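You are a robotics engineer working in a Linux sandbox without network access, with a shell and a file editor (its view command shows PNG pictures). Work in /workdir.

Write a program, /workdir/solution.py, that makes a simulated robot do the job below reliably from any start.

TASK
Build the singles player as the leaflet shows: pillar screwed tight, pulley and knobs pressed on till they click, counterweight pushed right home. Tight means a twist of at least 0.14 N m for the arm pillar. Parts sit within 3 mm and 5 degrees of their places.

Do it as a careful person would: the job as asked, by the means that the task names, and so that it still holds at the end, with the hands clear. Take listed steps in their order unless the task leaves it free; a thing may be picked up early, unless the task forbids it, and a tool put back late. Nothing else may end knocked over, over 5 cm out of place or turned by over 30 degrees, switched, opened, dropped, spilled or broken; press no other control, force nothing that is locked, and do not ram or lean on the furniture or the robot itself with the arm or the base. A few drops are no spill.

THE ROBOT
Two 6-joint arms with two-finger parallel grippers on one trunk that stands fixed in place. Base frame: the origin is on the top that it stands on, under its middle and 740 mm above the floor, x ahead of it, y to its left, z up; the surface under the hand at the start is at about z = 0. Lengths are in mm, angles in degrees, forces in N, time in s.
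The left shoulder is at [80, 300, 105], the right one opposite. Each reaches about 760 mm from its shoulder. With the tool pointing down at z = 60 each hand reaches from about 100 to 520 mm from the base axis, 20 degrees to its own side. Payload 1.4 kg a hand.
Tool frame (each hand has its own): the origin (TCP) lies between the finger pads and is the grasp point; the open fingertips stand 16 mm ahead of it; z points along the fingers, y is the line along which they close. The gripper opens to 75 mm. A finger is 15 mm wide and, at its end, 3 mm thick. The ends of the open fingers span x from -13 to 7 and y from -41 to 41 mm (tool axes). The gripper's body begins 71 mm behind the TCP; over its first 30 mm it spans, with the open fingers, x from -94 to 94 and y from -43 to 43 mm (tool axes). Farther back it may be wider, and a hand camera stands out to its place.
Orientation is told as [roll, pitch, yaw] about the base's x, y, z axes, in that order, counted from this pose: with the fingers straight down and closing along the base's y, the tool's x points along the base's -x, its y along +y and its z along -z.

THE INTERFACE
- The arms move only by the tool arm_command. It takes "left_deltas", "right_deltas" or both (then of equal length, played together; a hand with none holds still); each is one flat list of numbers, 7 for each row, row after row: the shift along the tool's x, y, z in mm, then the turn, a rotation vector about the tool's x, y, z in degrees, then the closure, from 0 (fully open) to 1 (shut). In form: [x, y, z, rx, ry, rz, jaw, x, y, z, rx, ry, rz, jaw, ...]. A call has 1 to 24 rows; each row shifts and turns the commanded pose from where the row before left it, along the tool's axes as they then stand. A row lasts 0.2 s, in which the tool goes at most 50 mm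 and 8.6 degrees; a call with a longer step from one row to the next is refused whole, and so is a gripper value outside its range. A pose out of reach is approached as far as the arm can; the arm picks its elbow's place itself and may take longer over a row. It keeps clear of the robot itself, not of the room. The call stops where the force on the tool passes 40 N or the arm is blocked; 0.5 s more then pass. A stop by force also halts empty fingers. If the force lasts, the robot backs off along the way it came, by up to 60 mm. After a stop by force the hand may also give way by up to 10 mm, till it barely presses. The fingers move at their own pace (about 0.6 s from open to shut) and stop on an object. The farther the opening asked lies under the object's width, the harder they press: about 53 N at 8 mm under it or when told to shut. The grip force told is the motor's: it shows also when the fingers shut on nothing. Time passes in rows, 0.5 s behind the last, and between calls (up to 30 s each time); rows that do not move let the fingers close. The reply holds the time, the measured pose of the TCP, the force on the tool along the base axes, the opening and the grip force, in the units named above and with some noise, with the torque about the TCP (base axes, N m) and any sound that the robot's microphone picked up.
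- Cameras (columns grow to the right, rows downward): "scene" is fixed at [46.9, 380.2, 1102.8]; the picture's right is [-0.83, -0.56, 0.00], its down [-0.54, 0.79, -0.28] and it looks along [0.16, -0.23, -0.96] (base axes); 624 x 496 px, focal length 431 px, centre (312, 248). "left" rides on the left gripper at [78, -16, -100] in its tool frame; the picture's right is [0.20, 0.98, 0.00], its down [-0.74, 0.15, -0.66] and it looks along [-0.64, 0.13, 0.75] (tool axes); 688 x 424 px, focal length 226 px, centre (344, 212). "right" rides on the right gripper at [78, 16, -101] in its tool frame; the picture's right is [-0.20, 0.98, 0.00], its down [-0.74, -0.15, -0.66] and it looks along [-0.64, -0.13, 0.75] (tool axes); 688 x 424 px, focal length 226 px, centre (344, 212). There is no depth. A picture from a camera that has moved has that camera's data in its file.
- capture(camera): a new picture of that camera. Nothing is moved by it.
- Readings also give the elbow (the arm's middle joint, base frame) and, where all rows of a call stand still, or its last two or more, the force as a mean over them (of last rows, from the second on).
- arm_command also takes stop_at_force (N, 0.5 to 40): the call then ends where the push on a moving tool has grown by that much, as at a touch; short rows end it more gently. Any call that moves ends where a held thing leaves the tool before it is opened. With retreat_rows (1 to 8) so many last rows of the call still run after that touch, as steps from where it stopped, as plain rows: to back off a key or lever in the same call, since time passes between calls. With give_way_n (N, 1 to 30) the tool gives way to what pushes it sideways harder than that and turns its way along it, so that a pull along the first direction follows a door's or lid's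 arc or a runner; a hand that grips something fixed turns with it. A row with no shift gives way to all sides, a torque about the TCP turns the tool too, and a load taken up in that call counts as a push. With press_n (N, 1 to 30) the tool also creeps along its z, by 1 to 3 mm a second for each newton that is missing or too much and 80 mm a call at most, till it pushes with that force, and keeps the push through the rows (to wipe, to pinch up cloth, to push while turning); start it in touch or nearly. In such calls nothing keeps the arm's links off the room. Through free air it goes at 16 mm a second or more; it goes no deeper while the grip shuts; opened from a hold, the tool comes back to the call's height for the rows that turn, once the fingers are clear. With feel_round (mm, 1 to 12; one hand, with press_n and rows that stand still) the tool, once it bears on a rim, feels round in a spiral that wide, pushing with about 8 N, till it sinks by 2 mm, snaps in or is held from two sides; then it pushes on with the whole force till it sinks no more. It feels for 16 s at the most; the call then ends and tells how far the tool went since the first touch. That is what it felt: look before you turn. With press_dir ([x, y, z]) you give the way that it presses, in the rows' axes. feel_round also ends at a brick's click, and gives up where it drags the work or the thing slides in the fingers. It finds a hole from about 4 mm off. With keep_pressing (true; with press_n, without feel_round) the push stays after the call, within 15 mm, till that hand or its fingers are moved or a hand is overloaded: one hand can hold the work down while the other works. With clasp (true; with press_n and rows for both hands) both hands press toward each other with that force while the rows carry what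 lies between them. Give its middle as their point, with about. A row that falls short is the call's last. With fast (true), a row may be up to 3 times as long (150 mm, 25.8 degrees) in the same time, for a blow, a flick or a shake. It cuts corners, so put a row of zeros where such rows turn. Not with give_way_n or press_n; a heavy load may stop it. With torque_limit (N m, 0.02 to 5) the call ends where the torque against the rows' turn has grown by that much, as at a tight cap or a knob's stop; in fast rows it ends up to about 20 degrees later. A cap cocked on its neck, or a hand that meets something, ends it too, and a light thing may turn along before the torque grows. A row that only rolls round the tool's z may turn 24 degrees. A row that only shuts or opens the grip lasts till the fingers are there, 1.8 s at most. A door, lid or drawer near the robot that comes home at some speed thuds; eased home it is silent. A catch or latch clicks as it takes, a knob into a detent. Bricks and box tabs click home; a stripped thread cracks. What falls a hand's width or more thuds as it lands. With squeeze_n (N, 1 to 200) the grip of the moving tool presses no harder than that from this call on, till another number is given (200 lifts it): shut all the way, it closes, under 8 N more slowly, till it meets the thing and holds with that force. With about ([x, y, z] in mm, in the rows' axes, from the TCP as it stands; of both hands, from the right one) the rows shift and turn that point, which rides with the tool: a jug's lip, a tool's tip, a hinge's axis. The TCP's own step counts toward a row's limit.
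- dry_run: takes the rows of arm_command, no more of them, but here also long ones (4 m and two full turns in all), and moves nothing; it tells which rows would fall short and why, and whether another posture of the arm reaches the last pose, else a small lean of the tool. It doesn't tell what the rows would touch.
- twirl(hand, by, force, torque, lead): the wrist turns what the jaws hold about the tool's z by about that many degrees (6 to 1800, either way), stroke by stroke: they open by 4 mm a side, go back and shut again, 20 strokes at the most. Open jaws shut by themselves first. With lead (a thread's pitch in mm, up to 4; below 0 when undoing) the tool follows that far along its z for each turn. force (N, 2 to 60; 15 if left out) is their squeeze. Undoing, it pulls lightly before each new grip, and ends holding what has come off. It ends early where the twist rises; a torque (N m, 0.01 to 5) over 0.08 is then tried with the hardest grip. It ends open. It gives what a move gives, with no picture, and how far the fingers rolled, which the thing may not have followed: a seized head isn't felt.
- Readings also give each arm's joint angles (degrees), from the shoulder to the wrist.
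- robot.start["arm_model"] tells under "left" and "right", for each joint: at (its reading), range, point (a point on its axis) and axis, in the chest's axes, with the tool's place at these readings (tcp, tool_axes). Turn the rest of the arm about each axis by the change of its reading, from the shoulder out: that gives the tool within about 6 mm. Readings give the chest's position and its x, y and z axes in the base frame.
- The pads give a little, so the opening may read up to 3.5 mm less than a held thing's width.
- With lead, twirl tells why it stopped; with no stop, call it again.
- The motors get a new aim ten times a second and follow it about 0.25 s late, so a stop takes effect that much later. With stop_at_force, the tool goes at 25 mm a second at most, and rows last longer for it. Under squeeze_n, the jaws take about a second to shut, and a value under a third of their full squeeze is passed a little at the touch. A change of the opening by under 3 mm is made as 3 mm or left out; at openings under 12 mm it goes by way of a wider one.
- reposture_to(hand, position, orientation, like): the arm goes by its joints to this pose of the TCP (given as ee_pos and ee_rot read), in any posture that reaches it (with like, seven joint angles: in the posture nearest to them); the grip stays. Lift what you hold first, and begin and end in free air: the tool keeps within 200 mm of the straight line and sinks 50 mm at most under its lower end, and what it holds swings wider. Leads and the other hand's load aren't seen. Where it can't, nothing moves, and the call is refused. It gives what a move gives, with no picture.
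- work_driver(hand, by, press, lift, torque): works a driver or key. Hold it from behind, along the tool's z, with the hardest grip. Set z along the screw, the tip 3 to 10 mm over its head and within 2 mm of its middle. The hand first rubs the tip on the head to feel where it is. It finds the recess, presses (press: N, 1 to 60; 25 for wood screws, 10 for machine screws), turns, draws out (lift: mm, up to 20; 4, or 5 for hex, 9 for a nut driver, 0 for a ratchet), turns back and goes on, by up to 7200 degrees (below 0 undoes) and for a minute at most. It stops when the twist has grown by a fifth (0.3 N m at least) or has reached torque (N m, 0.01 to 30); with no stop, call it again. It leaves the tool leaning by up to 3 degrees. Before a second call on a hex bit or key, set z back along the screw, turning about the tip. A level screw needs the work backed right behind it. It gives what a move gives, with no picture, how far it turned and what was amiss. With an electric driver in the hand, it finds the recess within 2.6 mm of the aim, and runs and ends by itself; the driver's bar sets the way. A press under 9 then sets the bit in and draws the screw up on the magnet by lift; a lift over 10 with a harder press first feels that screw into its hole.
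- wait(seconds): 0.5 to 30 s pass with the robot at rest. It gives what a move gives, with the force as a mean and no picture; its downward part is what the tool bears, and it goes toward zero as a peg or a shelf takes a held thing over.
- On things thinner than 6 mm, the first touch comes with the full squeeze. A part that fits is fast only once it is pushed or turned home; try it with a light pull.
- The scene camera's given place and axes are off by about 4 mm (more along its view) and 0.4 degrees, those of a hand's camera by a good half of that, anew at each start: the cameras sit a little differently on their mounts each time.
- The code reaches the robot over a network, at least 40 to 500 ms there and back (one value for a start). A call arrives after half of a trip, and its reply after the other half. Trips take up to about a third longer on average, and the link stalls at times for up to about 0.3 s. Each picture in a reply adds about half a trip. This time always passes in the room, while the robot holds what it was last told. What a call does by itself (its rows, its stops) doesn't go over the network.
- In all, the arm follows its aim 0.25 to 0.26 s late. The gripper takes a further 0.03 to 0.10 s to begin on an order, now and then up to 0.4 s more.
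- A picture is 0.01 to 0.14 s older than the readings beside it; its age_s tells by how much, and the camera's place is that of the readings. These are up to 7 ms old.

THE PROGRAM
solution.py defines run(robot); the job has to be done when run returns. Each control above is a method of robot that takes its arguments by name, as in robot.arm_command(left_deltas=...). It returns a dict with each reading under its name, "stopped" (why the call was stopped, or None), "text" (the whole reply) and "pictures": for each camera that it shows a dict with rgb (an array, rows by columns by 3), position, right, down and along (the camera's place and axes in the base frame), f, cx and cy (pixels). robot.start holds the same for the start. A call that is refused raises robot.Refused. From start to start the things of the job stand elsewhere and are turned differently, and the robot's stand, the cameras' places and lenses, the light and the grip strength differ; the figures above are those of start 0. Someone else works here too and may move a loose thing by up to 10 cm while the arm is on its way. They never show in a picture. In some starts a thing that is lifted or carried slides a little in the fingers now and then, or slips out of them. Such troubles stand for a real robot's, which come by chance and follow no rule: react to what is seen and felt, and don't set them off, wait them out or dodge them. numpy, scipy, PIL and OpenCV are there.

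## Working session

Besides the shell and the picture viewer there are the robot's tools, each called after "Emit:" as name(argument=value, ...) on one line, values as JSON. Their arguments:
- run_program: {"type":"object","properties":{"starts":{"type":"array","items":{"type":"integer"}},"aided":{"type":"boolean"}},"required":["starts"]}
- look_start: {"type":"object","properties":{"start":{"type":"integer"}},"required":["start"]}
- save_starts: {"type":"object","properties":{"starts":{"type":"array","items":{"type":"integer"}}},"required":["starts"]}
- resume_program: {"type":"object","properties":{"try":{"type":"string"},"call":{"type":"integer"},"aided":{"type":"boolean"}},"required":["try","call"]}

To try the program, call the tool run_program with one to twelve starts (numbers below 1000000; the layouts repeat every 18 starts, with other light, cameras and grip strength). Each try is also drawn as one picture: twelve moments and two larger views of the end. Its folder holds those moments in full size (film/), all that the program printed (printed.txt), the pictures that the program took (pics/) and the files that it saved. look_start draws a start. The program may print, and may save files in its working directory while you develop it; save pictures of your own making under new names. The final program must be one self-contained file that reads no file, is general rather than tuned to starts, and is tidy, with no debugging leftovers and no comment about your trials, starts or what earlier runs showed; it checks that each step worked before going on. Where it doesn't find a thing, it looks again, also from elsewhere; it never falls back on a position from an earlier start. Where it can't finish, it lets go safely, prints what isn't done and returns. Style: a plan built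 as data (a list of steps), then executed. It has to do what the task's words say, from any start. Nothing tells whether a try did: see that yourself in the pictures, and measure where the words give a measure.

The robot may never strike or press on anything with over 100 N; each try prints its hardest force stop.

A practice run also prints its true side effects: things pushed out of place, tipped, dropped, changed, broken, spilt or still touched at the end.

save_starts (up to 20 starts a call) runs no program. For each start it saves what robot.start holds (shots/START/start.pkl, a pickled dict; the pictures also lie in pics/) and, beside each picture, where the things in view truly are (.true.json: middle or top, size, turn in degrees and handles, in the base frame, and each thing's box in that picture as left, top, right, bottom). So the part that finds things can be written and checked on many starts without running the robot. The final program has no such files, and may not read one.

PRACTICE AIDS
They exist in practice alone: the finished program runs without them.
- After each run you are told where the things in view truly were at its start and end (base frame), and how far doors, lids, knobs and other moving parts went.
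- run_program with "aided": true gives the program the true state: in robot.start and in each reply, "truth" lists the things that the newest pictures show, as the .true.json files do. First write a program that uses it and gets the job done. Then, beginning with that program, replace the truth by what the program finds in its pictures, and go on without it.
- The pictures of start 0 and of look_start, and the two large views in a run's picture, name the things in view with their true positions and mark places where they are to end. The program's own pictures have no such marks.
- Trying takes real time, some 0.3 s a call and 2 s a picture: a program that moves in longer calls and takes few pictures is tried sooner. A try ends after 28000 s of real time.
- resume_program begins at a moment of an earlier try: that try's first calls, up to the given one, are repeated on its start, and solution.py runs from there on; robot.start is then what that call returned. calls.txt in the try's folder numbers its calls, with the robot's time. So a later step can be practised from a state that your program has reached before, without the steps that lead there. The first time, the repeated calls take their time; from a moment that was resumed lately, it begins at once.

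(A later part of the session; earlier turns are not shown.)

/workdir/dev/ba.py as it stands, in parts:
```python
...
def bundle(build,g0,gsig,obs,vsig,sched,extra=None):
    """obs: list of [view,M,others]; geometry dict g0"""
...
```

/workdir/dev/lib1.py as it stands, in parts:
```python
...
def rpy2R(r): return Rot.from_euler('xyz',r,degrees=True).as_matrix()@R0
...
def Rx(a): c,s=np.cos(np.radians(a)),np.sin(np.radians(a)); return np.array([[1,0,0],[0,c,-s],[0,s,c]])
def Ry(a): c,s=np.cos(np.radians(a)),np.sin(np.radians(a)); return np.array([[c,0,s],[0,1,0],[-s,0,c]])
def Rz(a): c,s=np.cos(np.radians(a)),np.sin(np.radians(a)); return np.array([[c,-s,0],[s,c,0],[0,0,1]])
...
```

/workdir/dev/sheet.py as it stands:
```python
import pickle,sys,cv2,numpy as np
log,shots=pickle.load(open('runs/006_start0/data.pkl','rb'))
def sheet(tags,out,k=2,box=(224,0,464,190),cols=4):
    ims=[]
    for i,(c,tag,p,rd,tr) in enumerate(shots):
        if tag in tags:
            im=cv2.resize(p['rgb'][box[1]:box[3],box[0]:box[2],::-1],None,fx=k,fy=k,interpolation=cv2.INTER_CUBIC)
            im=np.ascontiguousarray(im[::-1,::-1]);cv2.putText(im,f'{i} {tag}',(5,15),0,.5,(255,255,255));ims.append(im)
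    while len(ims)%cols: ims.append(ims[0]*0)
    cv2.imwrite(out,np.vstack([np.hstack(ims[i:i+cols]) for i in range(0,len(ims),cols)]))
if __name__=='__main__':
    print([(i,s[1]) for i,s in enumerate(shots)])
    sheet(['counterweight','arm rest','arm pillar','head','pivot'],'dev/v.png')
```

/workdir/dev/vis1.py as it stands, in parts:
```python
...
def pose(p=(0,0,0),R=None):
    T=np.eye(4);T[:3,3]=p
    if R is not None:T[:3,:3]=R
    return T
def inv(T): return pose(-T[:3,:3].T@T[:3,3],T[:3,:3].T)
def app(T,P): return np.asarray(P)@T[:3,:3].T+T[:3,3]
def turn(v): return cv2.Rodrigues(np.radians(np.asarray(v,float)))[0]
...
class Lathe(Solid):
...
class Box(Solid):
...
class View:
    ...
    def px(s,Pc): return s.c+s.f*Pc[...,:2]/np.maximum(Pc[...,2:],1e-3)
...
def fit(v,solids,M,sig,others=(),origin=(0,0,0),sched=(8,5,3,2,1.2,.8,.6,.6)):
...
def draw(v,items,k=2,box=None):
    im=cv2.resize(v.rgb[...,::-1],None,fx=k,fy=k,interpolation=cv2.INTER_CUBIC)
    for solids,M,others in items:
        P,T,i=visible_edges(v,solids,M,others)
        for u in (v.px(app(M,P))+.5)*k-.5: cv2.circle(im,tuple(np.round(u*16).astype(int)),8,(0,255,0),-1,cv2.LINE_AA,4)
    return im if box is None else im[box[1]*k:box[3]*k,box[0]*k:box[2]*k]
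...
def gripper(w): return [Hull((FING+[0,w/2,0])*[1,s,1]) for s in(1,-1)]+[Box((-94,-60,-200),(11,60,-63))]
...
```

View /workdir/dev/v.png

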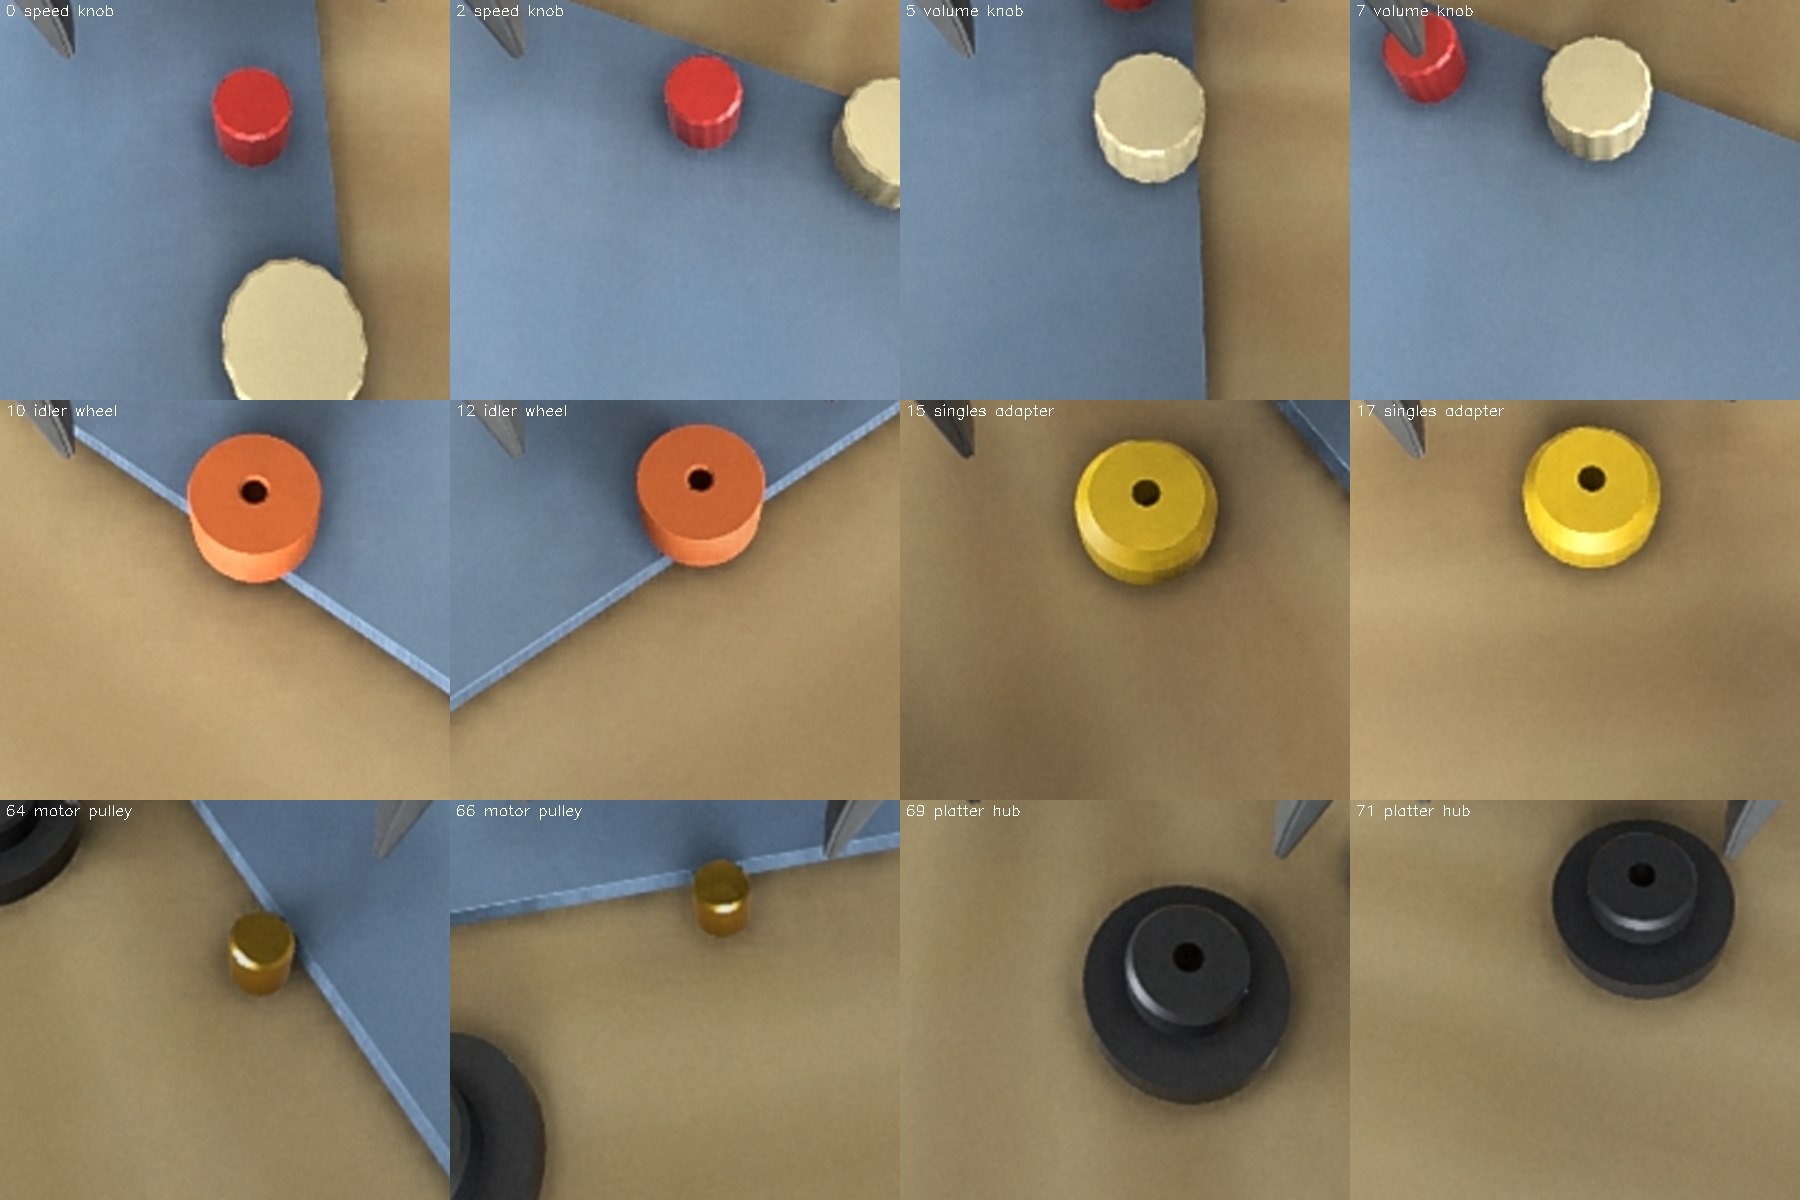

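View /workdir/dev/v2.png

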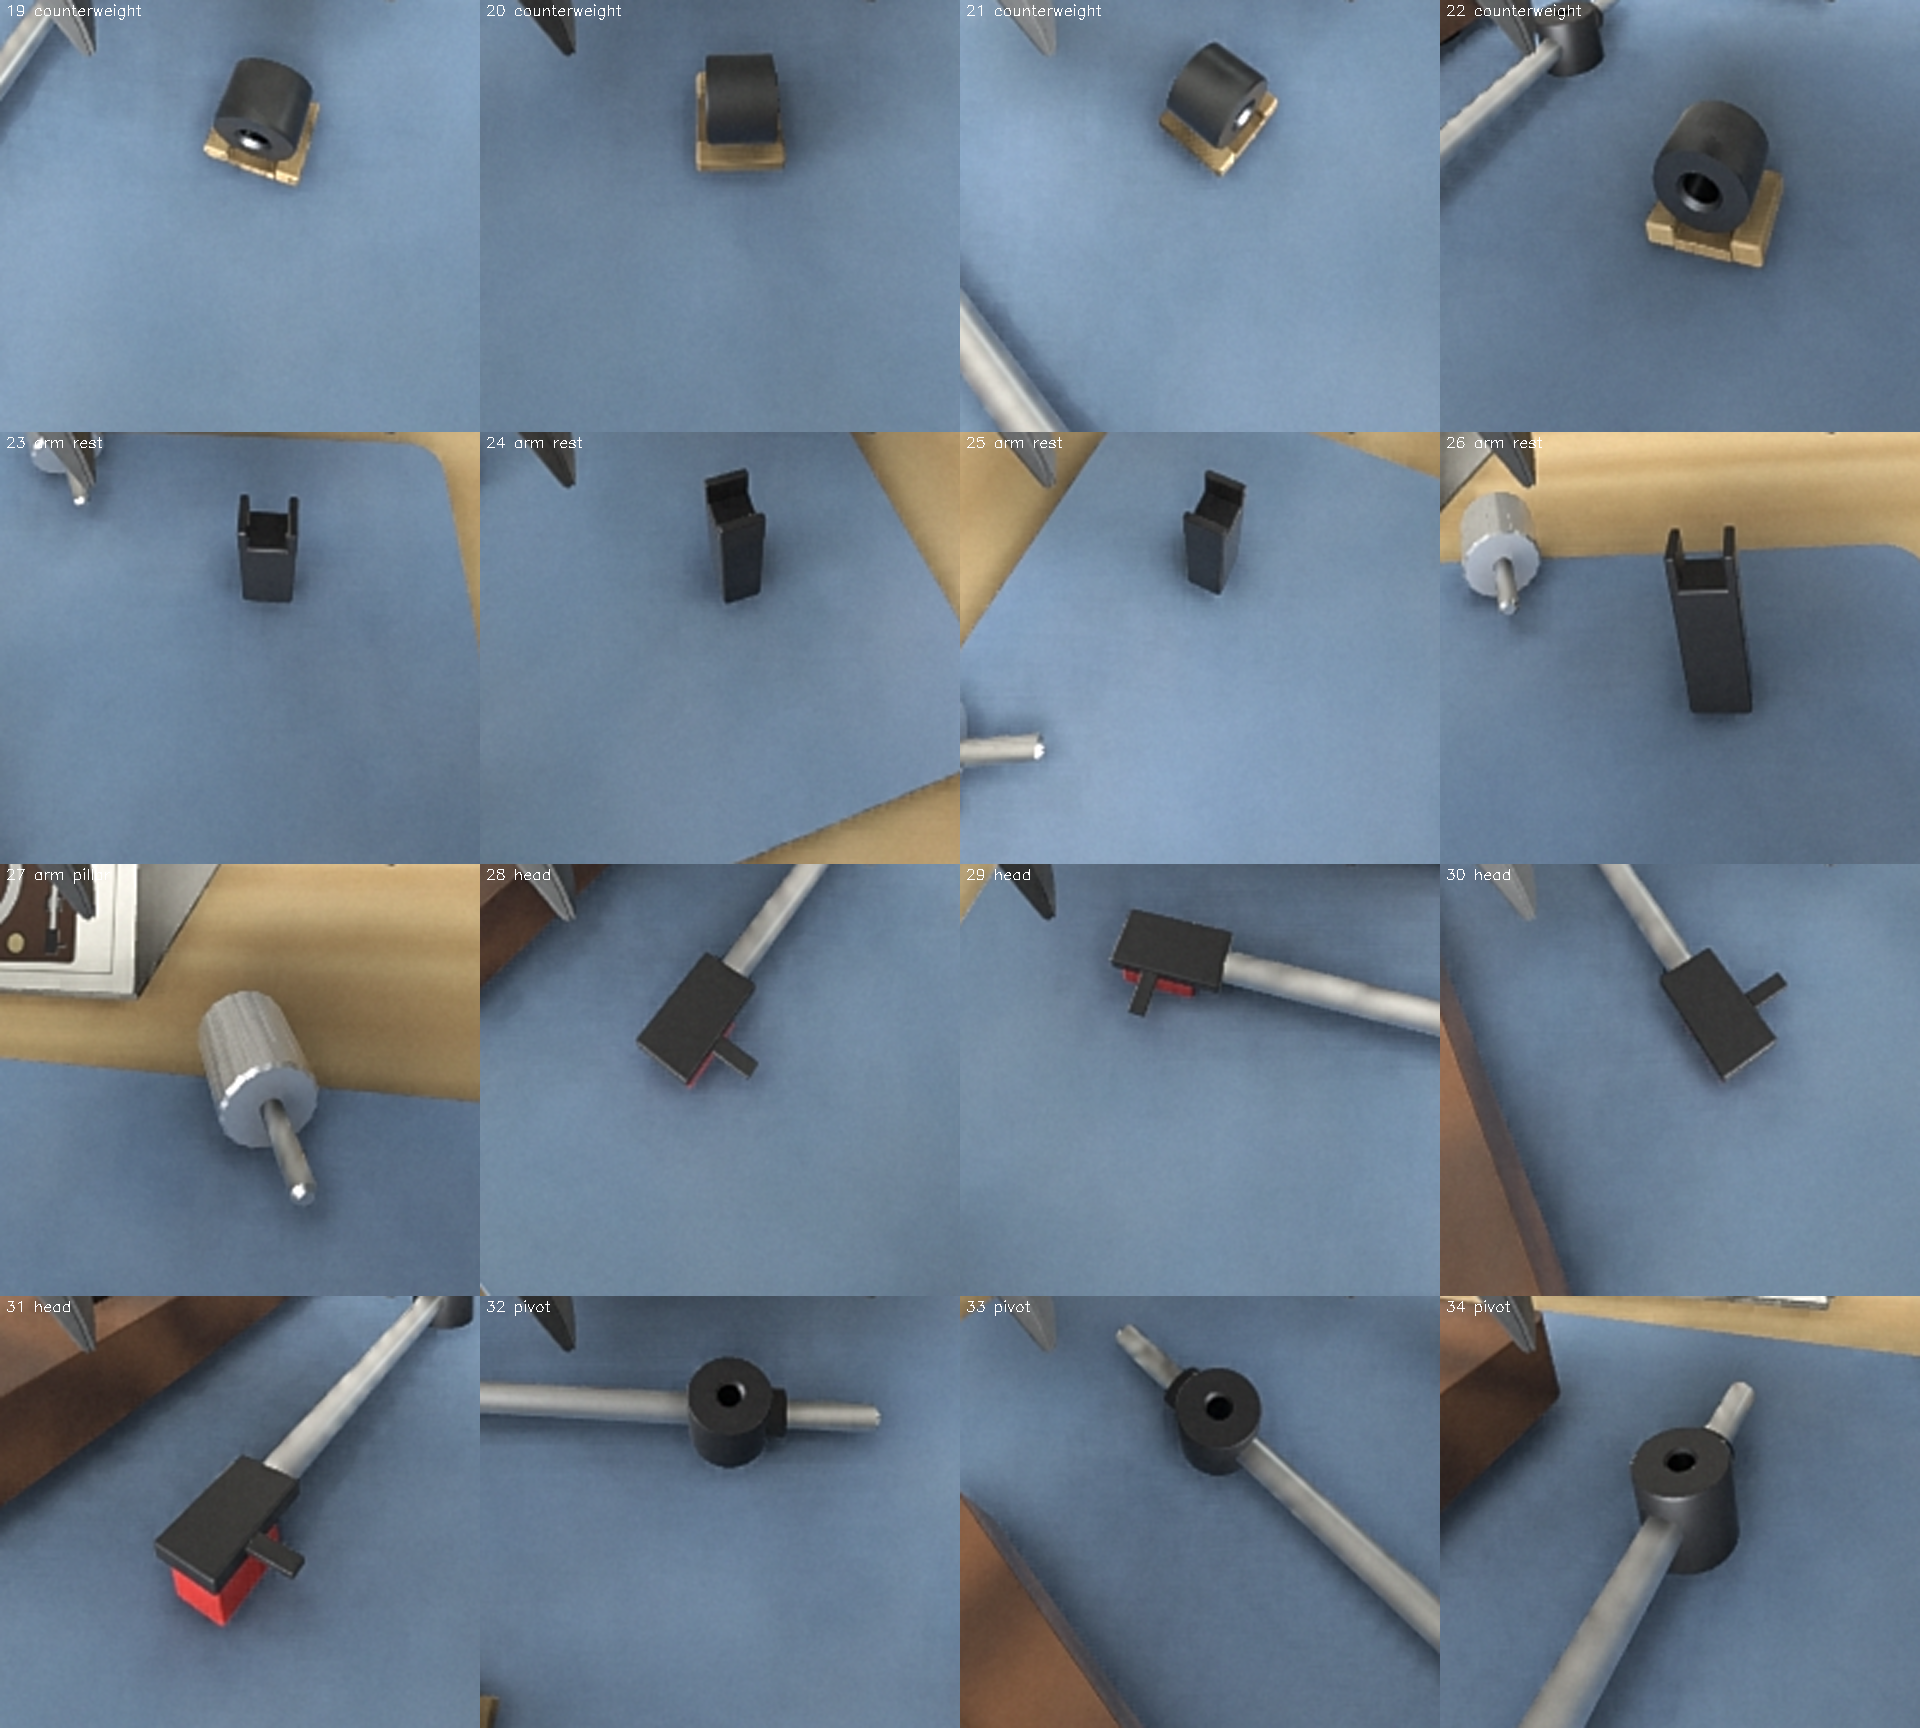

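```bash
cd /workdir; cat > dev/s2.py <<'E'
import sys;sys.path.insert(0,'dev')
from sheet import *
ims=[np.ascontiguousarray(shots[i][2]['rgb'][::-1,::-1,::-1]) for i in (60,61,62,63)]
cv2.imwrite('dev/v.png',np.vstack([np.hstack(ims[:2]),np.hstack(ims[2:])]))
E
python3 dev/s2.py; cat dev/t9.py; cat dev/t8.py | head -50
```

```text
from ba import *
from scipy.optimize import least_squares
CM,Q,I,C0=pickle.load(open('dev/x8.pkl','rb'))
def gtorque(q):
    # rough gravity levers for shoulder, elbow, wrist pitch
    a=np.radians(q[1]);b=np.radians(q[1]+q[2]-90);c=np.radians(q[1]+q[2]+q[3]-180)
    w=-0.8*np.sin(c)*130; e=w+245*np.cos(b)*1.8+60*np.sin(b)*1.8;s=e+264*np.sin(a)*3
    return np.array([0,s/1000,e/1000,w/100,0,0])
def mk(mode):
    def res(x,full=False):
        r=[]
        for i in CM:
            q=Q[i]+x[:6]
            if mode>=1:q=q+x[12:18]*gtorque(Q[i])
            if mode>=2:q=q+x[18:24]*(Q[i]-[0,20,90,70,90,0])/100
            T=pose(x[24:27])@pose(*fk('left',q))@pose(x[6:9],turn(x[9:12]))
            E=inv(T)@CM[i]@inv(C0);r.append(np.r_[E[:3,3],rotvec(E[:3,:3])])
        r=np.array(r)
        if full:return r
        return np.r_[(r/[1,1,1,.3,.3,.3]).ravel(),x[:6]/5,x[6:9]/2,x[9:12]/.5,x[12:24]/3,x[24:27]/30]
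    return res
for mode in (0,1,2):
    f=mk(mode);s=least_squares(f,np.zeros(27));print(mode,s.x[:6],s.x[6:12],s.x[12:18],s.x[18:24],s.x[24:],'\n rms',f(s.x,True).std(0))
    if mode in (0,):
        for i,r in zip(CM,f(s.x,True)):print(i,r,Q[i].round(0))
from t7 import *
from scipy.optimize import least_squares
G.update(th=30,rnd=7.5,hy=107.8,c=.01,sp_x=-38,sp_y=5,sp_h=46.6,id_x=-68.6,id_y=35.8,id_r=3,id_h=18.6,mo_x=-87,mo_y=54,mo_r=2.5,mo_h=12.8,st_x=100,st_y=58,st_h=12.8,vo_x=45,vo_y=-84,vo_h=10,se_x=-112,se_y=-86,se_h=10,d_h=1.2,m_h=1,so_x=100,so_y=-32,so_h=12)
_,CM=pickle.load(open('dev/x7.pkl','rb'))
obs=[[V[i],inv(CM[i])@Tp,oth[i]] for i in ids]
g=bundle(build,G,dict(c=0,id_r=0,mo_r=0),obs,[6,6,6,2,2,2],[1,1,.7,.7,.7,.5,.5,.5,.5])
pl=build(g);Tp=pose((340,160,46),Rz(-90));I={}
for i,o in zip(ids,obs):
    M,r=fit(o[0],pl,o[1],[6,6,6,2,2,2],o[2],origin=inv(o[1])[:3,3],sched=(.6,.6));CM[i]=Tp@inv(M);I[i]=r['A']
C0=pose((78.2,-16,-100.6),Rot.from_matrix(np.c_[[.2025,.9793,0],[-.7385,.1527,-.6568],[-.6432,.133,.7541]]).as_matrix())
Tt2={i:V[i].T@inv(C0) for i in ids};Q={i:ik('left',Tt2[i][:3,3],Tt2[i][:3,:3]) for i in ids}
pickle.dump((CM,Q,I,C0),open('dev/x8.pkl','wb'))
```

View /workdir/dev/v.png

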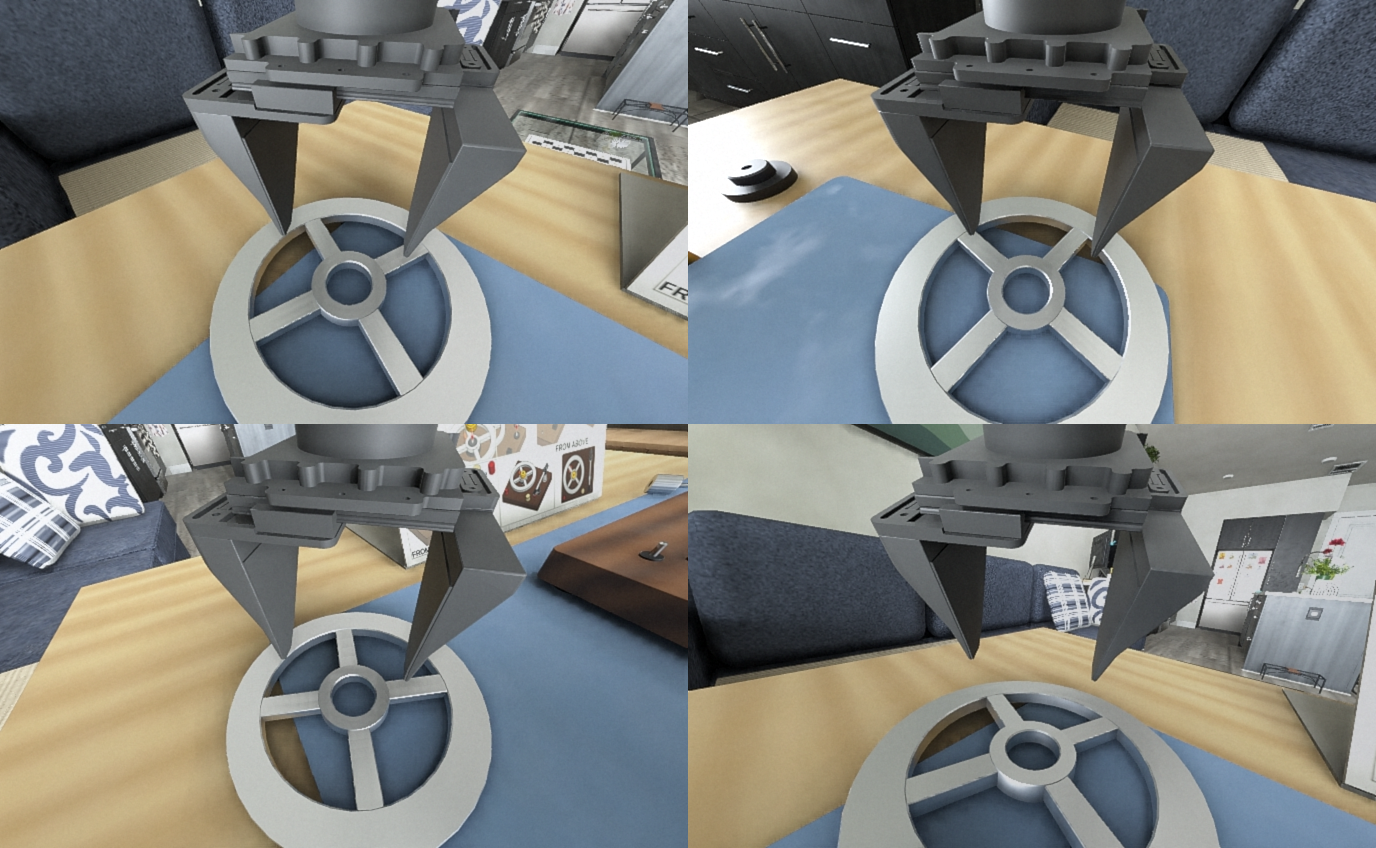

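```bash
cd /workdir; cat > dev/t11.py <<'E'
from ba import *
import sys
log,shots=pickle.load(open('runs/006_start0/data.pkl','rb'))
gr=gripper(75)
class Ring(Lathe):
    def __init__(s,profile,bore,**k):
        super().__init__(profile,**k);s.bore=bore
    def hides(s,eye,P,grow=0.):
        D=P-eye;L=np.linalg.norm(D,axis=1);U=D/L[:,None]
        den=U@s.planes[:,:3].T;num=-(s.planes[:,:3]@eye+s.planes[:,3]-grow+.05)
        t=num/np.where(abs(den)<1e-9,1e-9,den)
        a=np.where(den<0,t,0).max(1);b=np.minimum(np.where(den>=0,t,1e9).min(1),L-.3)
        r=lambda t:np.linalg.norm(app(inv(s.at),eye+U*t[:,None])[:,:2],axis=1)
        return (a<b)&(np.maximum(r(a),r(b))>s.bore)
def L(p,**k):return Lathe(p,step=1,**k)
Y=lambda y,z:pose((0,y,z),Rx(-90))
def knob(g): return [L([(g['r'],0),(g['r'],g['h']-g['c']),(g['r']-g['c'],g['h'])])]
def arm(g):
    z=g['z']
    return [L([(g['r'],0),(g['r'],22)],marks=[(g['hole'],22)]),L([(g['tr'],-g['t1']),(g['tr'],-10.5)],at=Y(0,z)),L([(g['cr'],10),(g['cr'],g['c1'])],at=Y(0,z)),L([(g['sr'],g['c1']),(g['sr'],g['s1']-1),(g['sr']-1,g['s1'])],at=Y(0,z)),
      Box((-g['hw'],g['s1']-198,g['h0']),(g['hw'],-g['t1'],g['h1']),step=1),Box((-g['kw'],-g['k0'],0),(g['kw'],-g['k1'],g['h0']),step=1),Box((g['hw'],-g['f0'],g['f2']),(g['f4'],-g['f1'],g['f3']),step=1)]
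def platter(g):
    return [Ring([(86,0),(86,10)],g['ri'],marks=[(g['ri'],10),(g['ri'],0)],step=3),Ring([(g['ro'],0),(g['ro'],10)],g['rh'],marks=[(g['rh'],10),(g['rh'],0)],step=2)]+[Box((g['ro']-1,-g['w'],g['z0']),(g['ri'],g['w'],g['z1']),at=pose(R=Rz(a)),step=2) for a in (0,90,180,270)]
def rest(g): return [Box((-g['a'],-g['b'],0),(g['a'],g['b'],g['f']),step=1),Box((g['a']-g['t'],-g['b'],g['f']),(g['a'],g['b'],g['h']),step=1),Box((-g['a'],-g['b'],g['f']),(g['t']-g['a'],g['b'],g['h']),step=1)]
S={'speed':(range(0,5),pose((337,-229,8)),knob,dict(r=10,h=18,c=1),dict(h=.1)),
'vol':(range(5,10),pose((287,-237,8)),knob,dict(r=14,h=18,c=1),dict(h=.1)),
'pulley':(range(64,69),pose((190,457,0)),knob,dict(r=8,h=16,c=1),dict(h=.1)),
'idler':(range(10,15),pose((207,-134,8)),lambda g:[L([(g['r'],0),(g['r'],g['h'])],marks=[(g['hole'],g['h'])])],dict(r=16.5,h=17,hole=3.5),dict(h=.1)),
'adapter':(range(15,19),pose((146,47,0)),lambda g:[L([(g['r'],0),(g['r'],g['m']),(g['r2'],g['h'])],marks=[(g['hole'],g['h'])])],dict(r=18,h=14,m=9,r2=15,hole=3.7),dict(h=.1,r=.3)),
'hub':(range(69,74),pose((140,534,0)),lambda g:[L([(26,0),(26,g['m'])]),L([(g['r'],g['m']),(g['r'],g['h']-g['c']),(g['r']-g['c'],g['h'])],marks=[(g['hole'],g['h'])])],dict(r=15,h=20,m=9,c=1.5,hole=3.7),dict(h=.1)),
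'weight':(range(19,23),pose((346,-115,23),Ry(90)),lambda g:[L([(g['r'],0),(g['r'],g['h'])],marks=[(g['hole'],g['h']),(g['hole0'],0)])],dict(r=12,h=18,hole=5,hole0=5),dict(r=.1)),
'rest':(range(23,27),pose((450,-185,8),Rz(-90)),rest,dict(a=8,b=6,f=38,t=2.5,h=48.5),dict(h=.3,a=.2)),
'pillar':([27,26,22],pose((492,-108,21),Rz(32)@Ry(-90))@pose((0,0,-27)),lambda g:[L([(g['r'],0),(g['r'],g['m']-1),(g['r']-1,g['m'])]),L([(g['p'],g['m']),(g['p'],53),(g['p']-1,54)])],dict(r=12.7,m=32,p=3),dict()),
'arm':(range(28,35),pose((358,-39,8),Rz(-90))@pose((-7,60,0)),arm,dict(r=11,hole=4,tr=4,t1=130,z=11,cr=6,c1=15,sr=3.5,s1=39,hw=9,h0=11,h1=16,kw=6,k0=156,k1=138,f0=153,f1=148,f2=13,f3=15,f4=22),dict(r=.1)),
'platter':(range(60,64),pose((418,526,8),Rz(24)),platter,dict(ri=64,ro=24,rh=15.5,w=7,z0=1,z1=9),dict())}
ims=[]
for name in sys.argv[1:]:
    ids,X,build,G,gs=S[name];obs=[];so=build(G)
    for i in ids:
        h=shots[i][0];v=View(shots[i][2]);Tt=pose(shots[i][3][h+'_ee_pos'],rpy2R(shots[i][3][h+'_ee_rot']));oth=[(gr,inv(v.T)@Tt,3)]
        best=(0,inv(v.T)@X)
        for a in np.arange(-7.5,7.6,2.5):
            for b in np.arange(-7.5,7.6,2.5):
                M0=pose(R=turn((a,b,0)))@inv(v.T)@X
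                M,r=fit(v,so,M0,[6,6,6,2,2,2],oth,origin=inv(M0)[:3,3],sched=(4,3,2,1.5,1,.7))
                if r and r['w'].sum()>best[0]:best=(r['w'].sum(),M)
        obs.append([v,best[1],oth])
    print(name);g=bundle(build,G,gs,obs,[6,6,6,2,2,2],[2,2,1.5,1.5,1,1,1,.7,.7,.7,.5,.5,.5,.5])
    for v,M,oth in obs[:7 if name=='arm' else 3]:
        im=draw(v,[(build(g),M,oth)],k=3);c=v.px(app(M,[0,-145,10] if name=='arm' and len(ims)<4 else [0,0,10]));c=np.clip(c,50,[630,370]).astype(int)*3
        ims.append(im[c[1]-150:c[1]+150,c[0]-150:c[0]+150])
while len(ims)%6: ims.append(ims[0]*0)
cv2.imwrite('dev/v.png',np.vstack([np.hstack(ims[i:i+6]) for i in range(0,len(ims),6)]))
E
time python3 dev/t11.py arm speed vol pulley idler adapter hub weight rest pillar platter
```

```text
arm
{'r': (11.46, 0.04), 'hole': (3.4, 0.08), 'tr': (4.34, 0.02), 't1': (124.85, 0.15), 'z': (12.12, 0.1), 'cr': (6.51, 0.12), 'c1': (15.7, 0.14), 'sr': (3.72, 0.05), 's1': (41.66, 0.19), 'hw': (8.92, 0.05), 'h0': (13.1, 0.19), 'h1': (16.64, 0.16), 'kw': (6.4, 0.11), 'k0': (154.22, 0.24), 'k1': (133.49, 0.28), 'f0': (146.4, 0.19), 'f1': (141.74, 0.18), 'f2': (15.14, 0.26), 'f3': (15.54, 0.22), 'f4': (21.12, 0.13)}
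[0.83 0.79 0.84 0.78 0.78 0.73 0.76]
speed
{'r': (10.3, 0.13), 'h': (17.91, 0.1), 'c': (0.01, 0.05)}
[0.89 0.89 0.89 0.84 0.87]
vol
{'r': (14.22, 0.15), 'h': (17.95, 0.1), 'c': (0.08, 0.04)}
[0.83 0.86 0.87 0.82 0.83]
pulley
{'r': (8.05, 0.12), 'h': (15.95, 0.1), 'c': (-0.02, 0.06)}
[0.81 0.79 0.81 0.84 0.79]
idler
{'r': (16.74, 0.18), 'h': (16.97, 0.1), 'hole': (2.97, 0.09)}
[0.87 0.87 0.88 0.85 0.86]
adapter
{'r': (18.22, 0.18), 'h': (13.95, 0.09), 'm': (9.61, 0.13), 'r2': (14.79, 0.15), 'hole': (3.43, 0.08)}
[0.82 0.83 0.83 0.82]
hub
{'r': (15.09, 0.04), 'h': (19.98, 0.09), 'm': (10.2, 0.12), 'c': (1.54, 0.06), 'hole': (3.66, 0.08)}
[0.65 0.63 0.66 0.51 0.65]
weight
{'r': (11.97, 0.09), 'h': (18.59, 0.19), 'hole': (5.0, 2.0), 'hole0': (5.63, 0.11)}
[0.82 0.8  0.8  0.76]
rest
{'a': (8.05, 0.09), 'b': (5.76, 0.08), 'f': (39.39, 0.31), 't': (2.43, 0.07), 'h': (48.47, 0.28)}
[0.8  0.71 0.71 0.76]
pillar
{'r': (13.13, 0.13), 'm': (30.16, 0.16), 'p': (2.9, 0.06)}
[0.76 0.76 0.8 ]
platter
{'ri': (64.59, 0.04), 'ro': (24.86, 0.04), 'rh': (15.73, 0.05), 'w': (7.63, 0.1), 'z0': (0.81, 0.32), 'z1': (8.9, 0.15)}
[0.54 0.53 0.56 0.47]
real	1m8.046s
user	1m6.460s
sys	0m0.687s
```

View /workdir/dev/v.png

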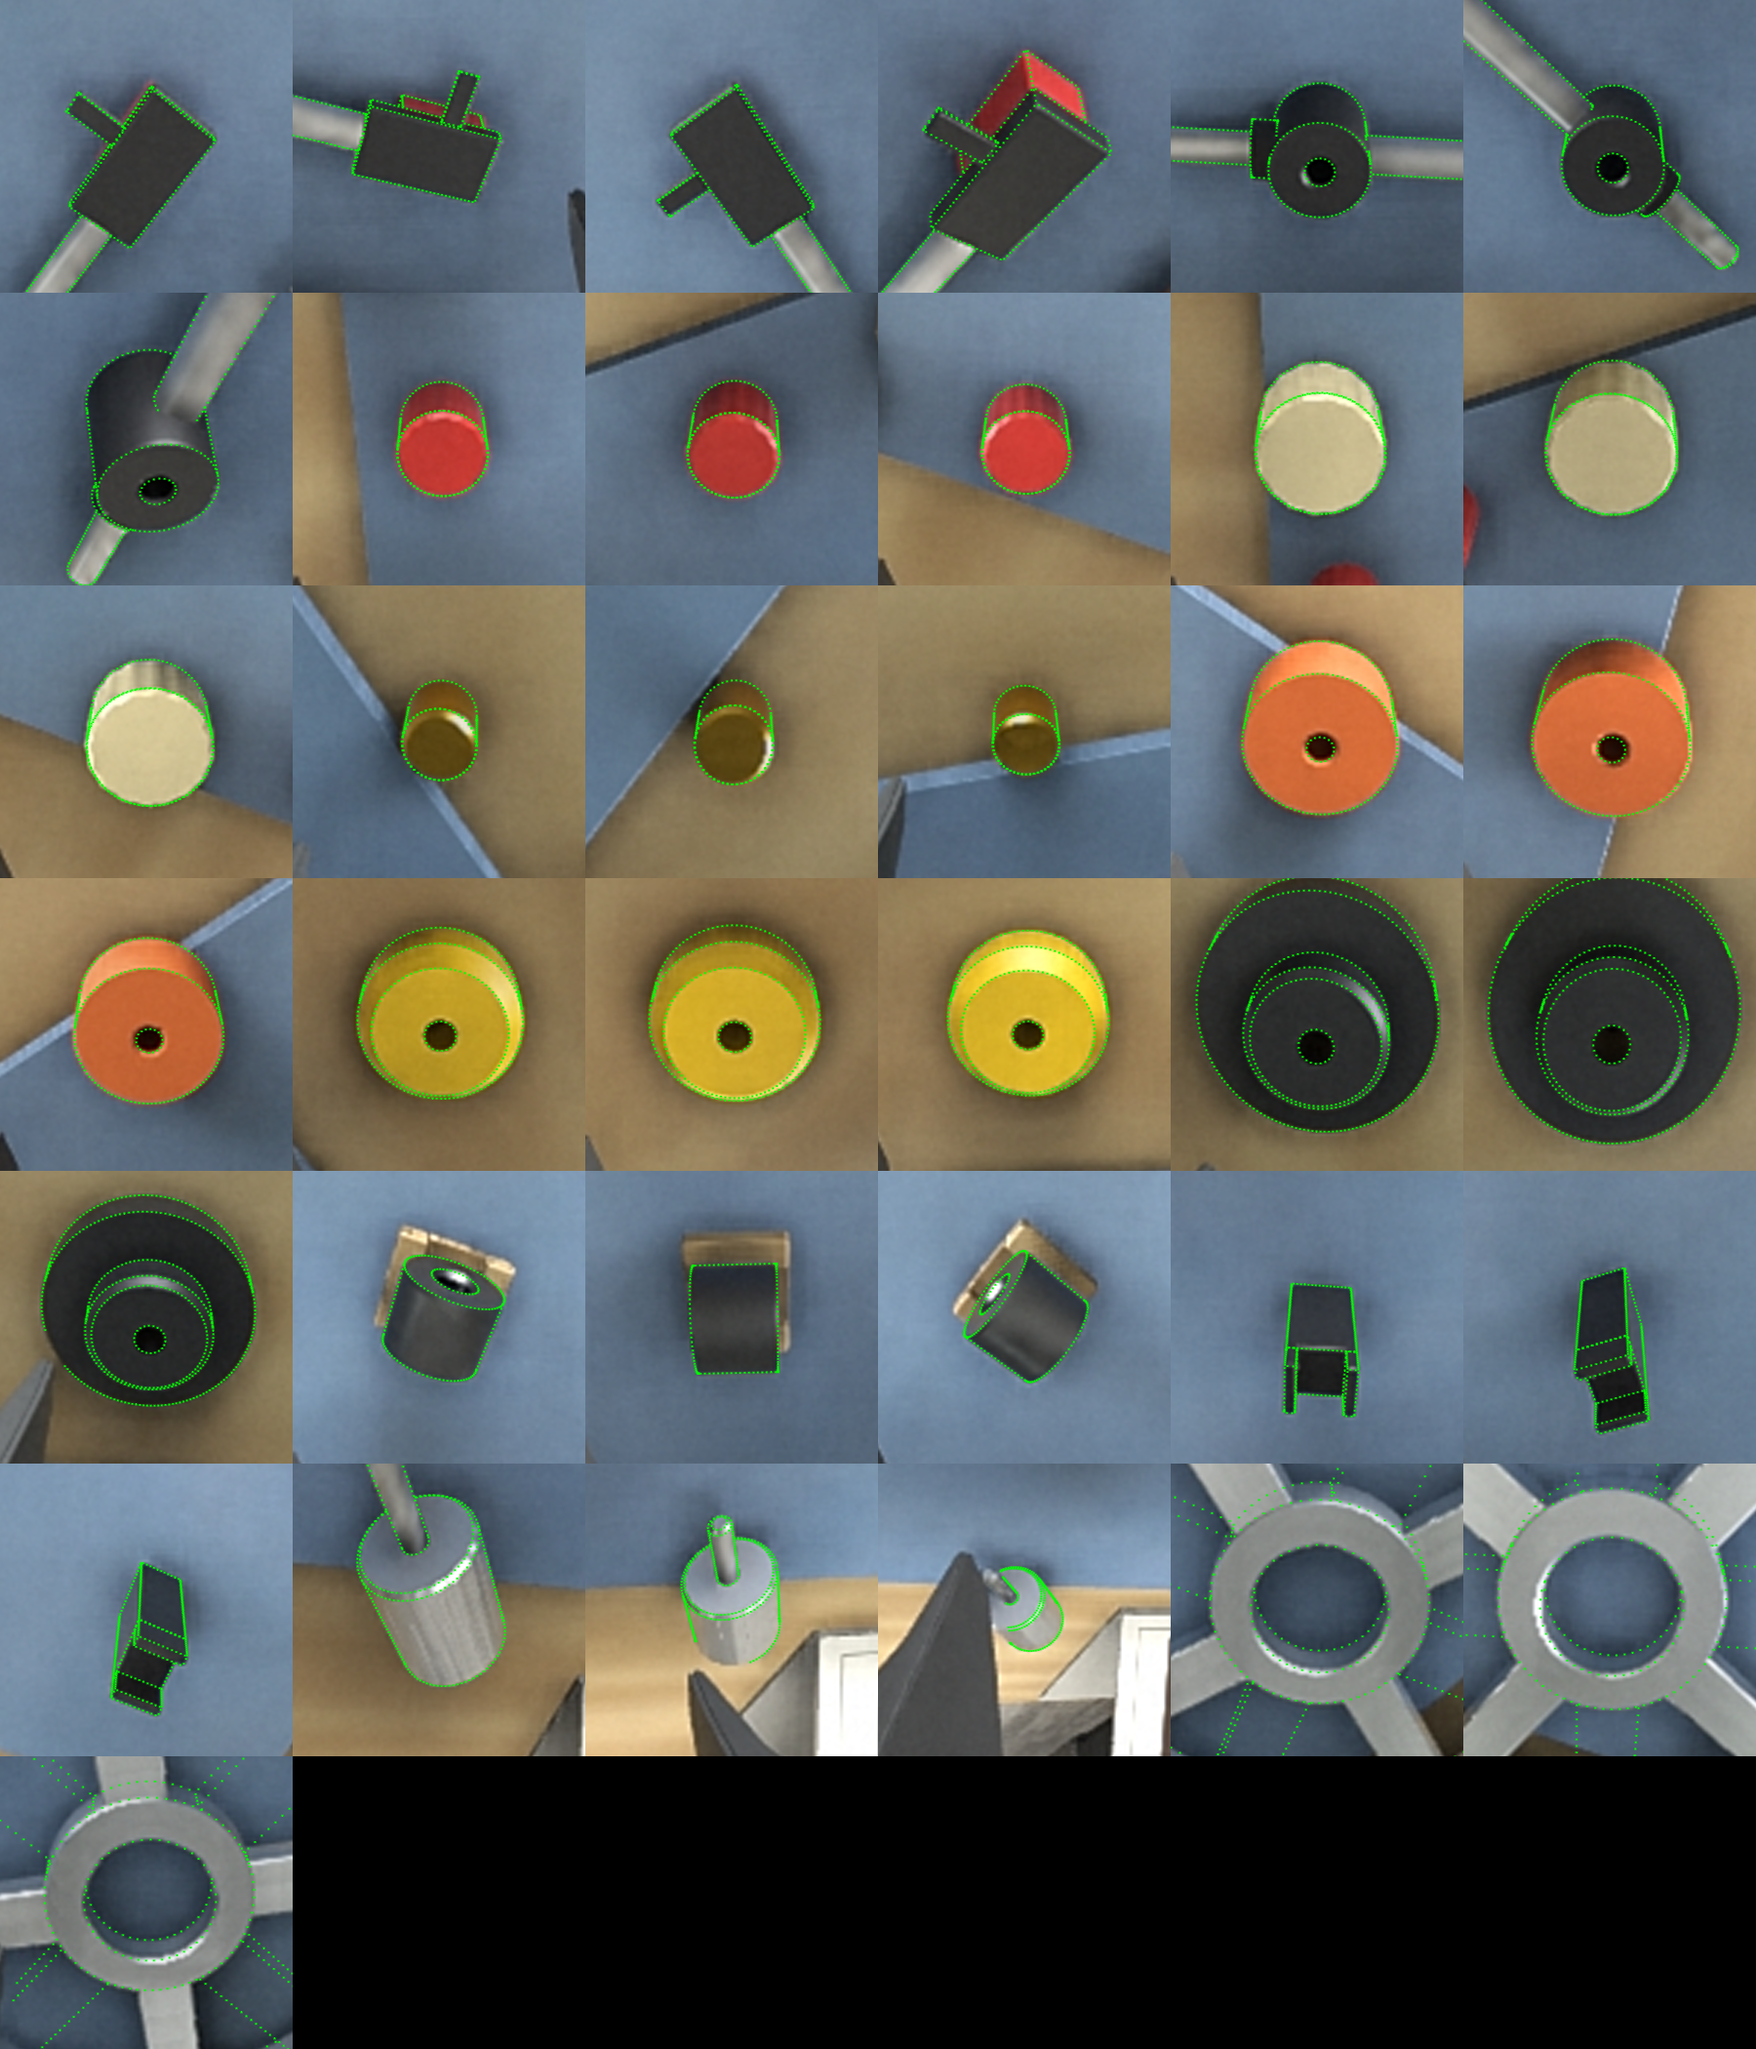

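```bash
cd /workdir; cat > dev/s3.py <<'E'
from ba import *
ims=[]
def plate(y): return [Box((24,y-100,0),(96,y+100,20),step=6),Lathe([(36,20),(36,140)],pose((60,y,0)),step=6)]
for s in (0,2,5,9,11,13):
    d=pickle.load(open(f'shots/{s}/start.pkl','rb'));v=View(d['pictures']['scene'])
    so=plate(300)+plate(-300)+[Lathe([(40,0),(40,20)],step=5),Lathe([(18,0),(18,600)],step=8)]
    c=v.px(app(inv(v.T),[50,0,100]));print(s,v.T[:3,3],v.f)
    im=draw(v,[(so,inv(v.T),())],k=2);im=cv2.copyMakeBorder(im,400,400,400,400,0);c=(c*2+400).astype(int)
    ims.append(im[c[1]-330:c[1]+330,c[0]-330:c[0]+330])
cv2.imwrite('dev/v.png',np.vstack([np.hstack(ims[:3]),np.hstack(ims[3:])]))
E
python3 dev/s3.py
```

```text
0 [  46.9  380.2 1102.8] 430.9
2 [-37.  438.1 899.6] 558.7
5 [-335.4 1008.2  577.2] 681.4
9 [-337.8  705.4  663.1] 561.6
11 [-124.9  616.7  701.8] 676.9
13 [  35.5  -22.6 1143.1] 522.4
```

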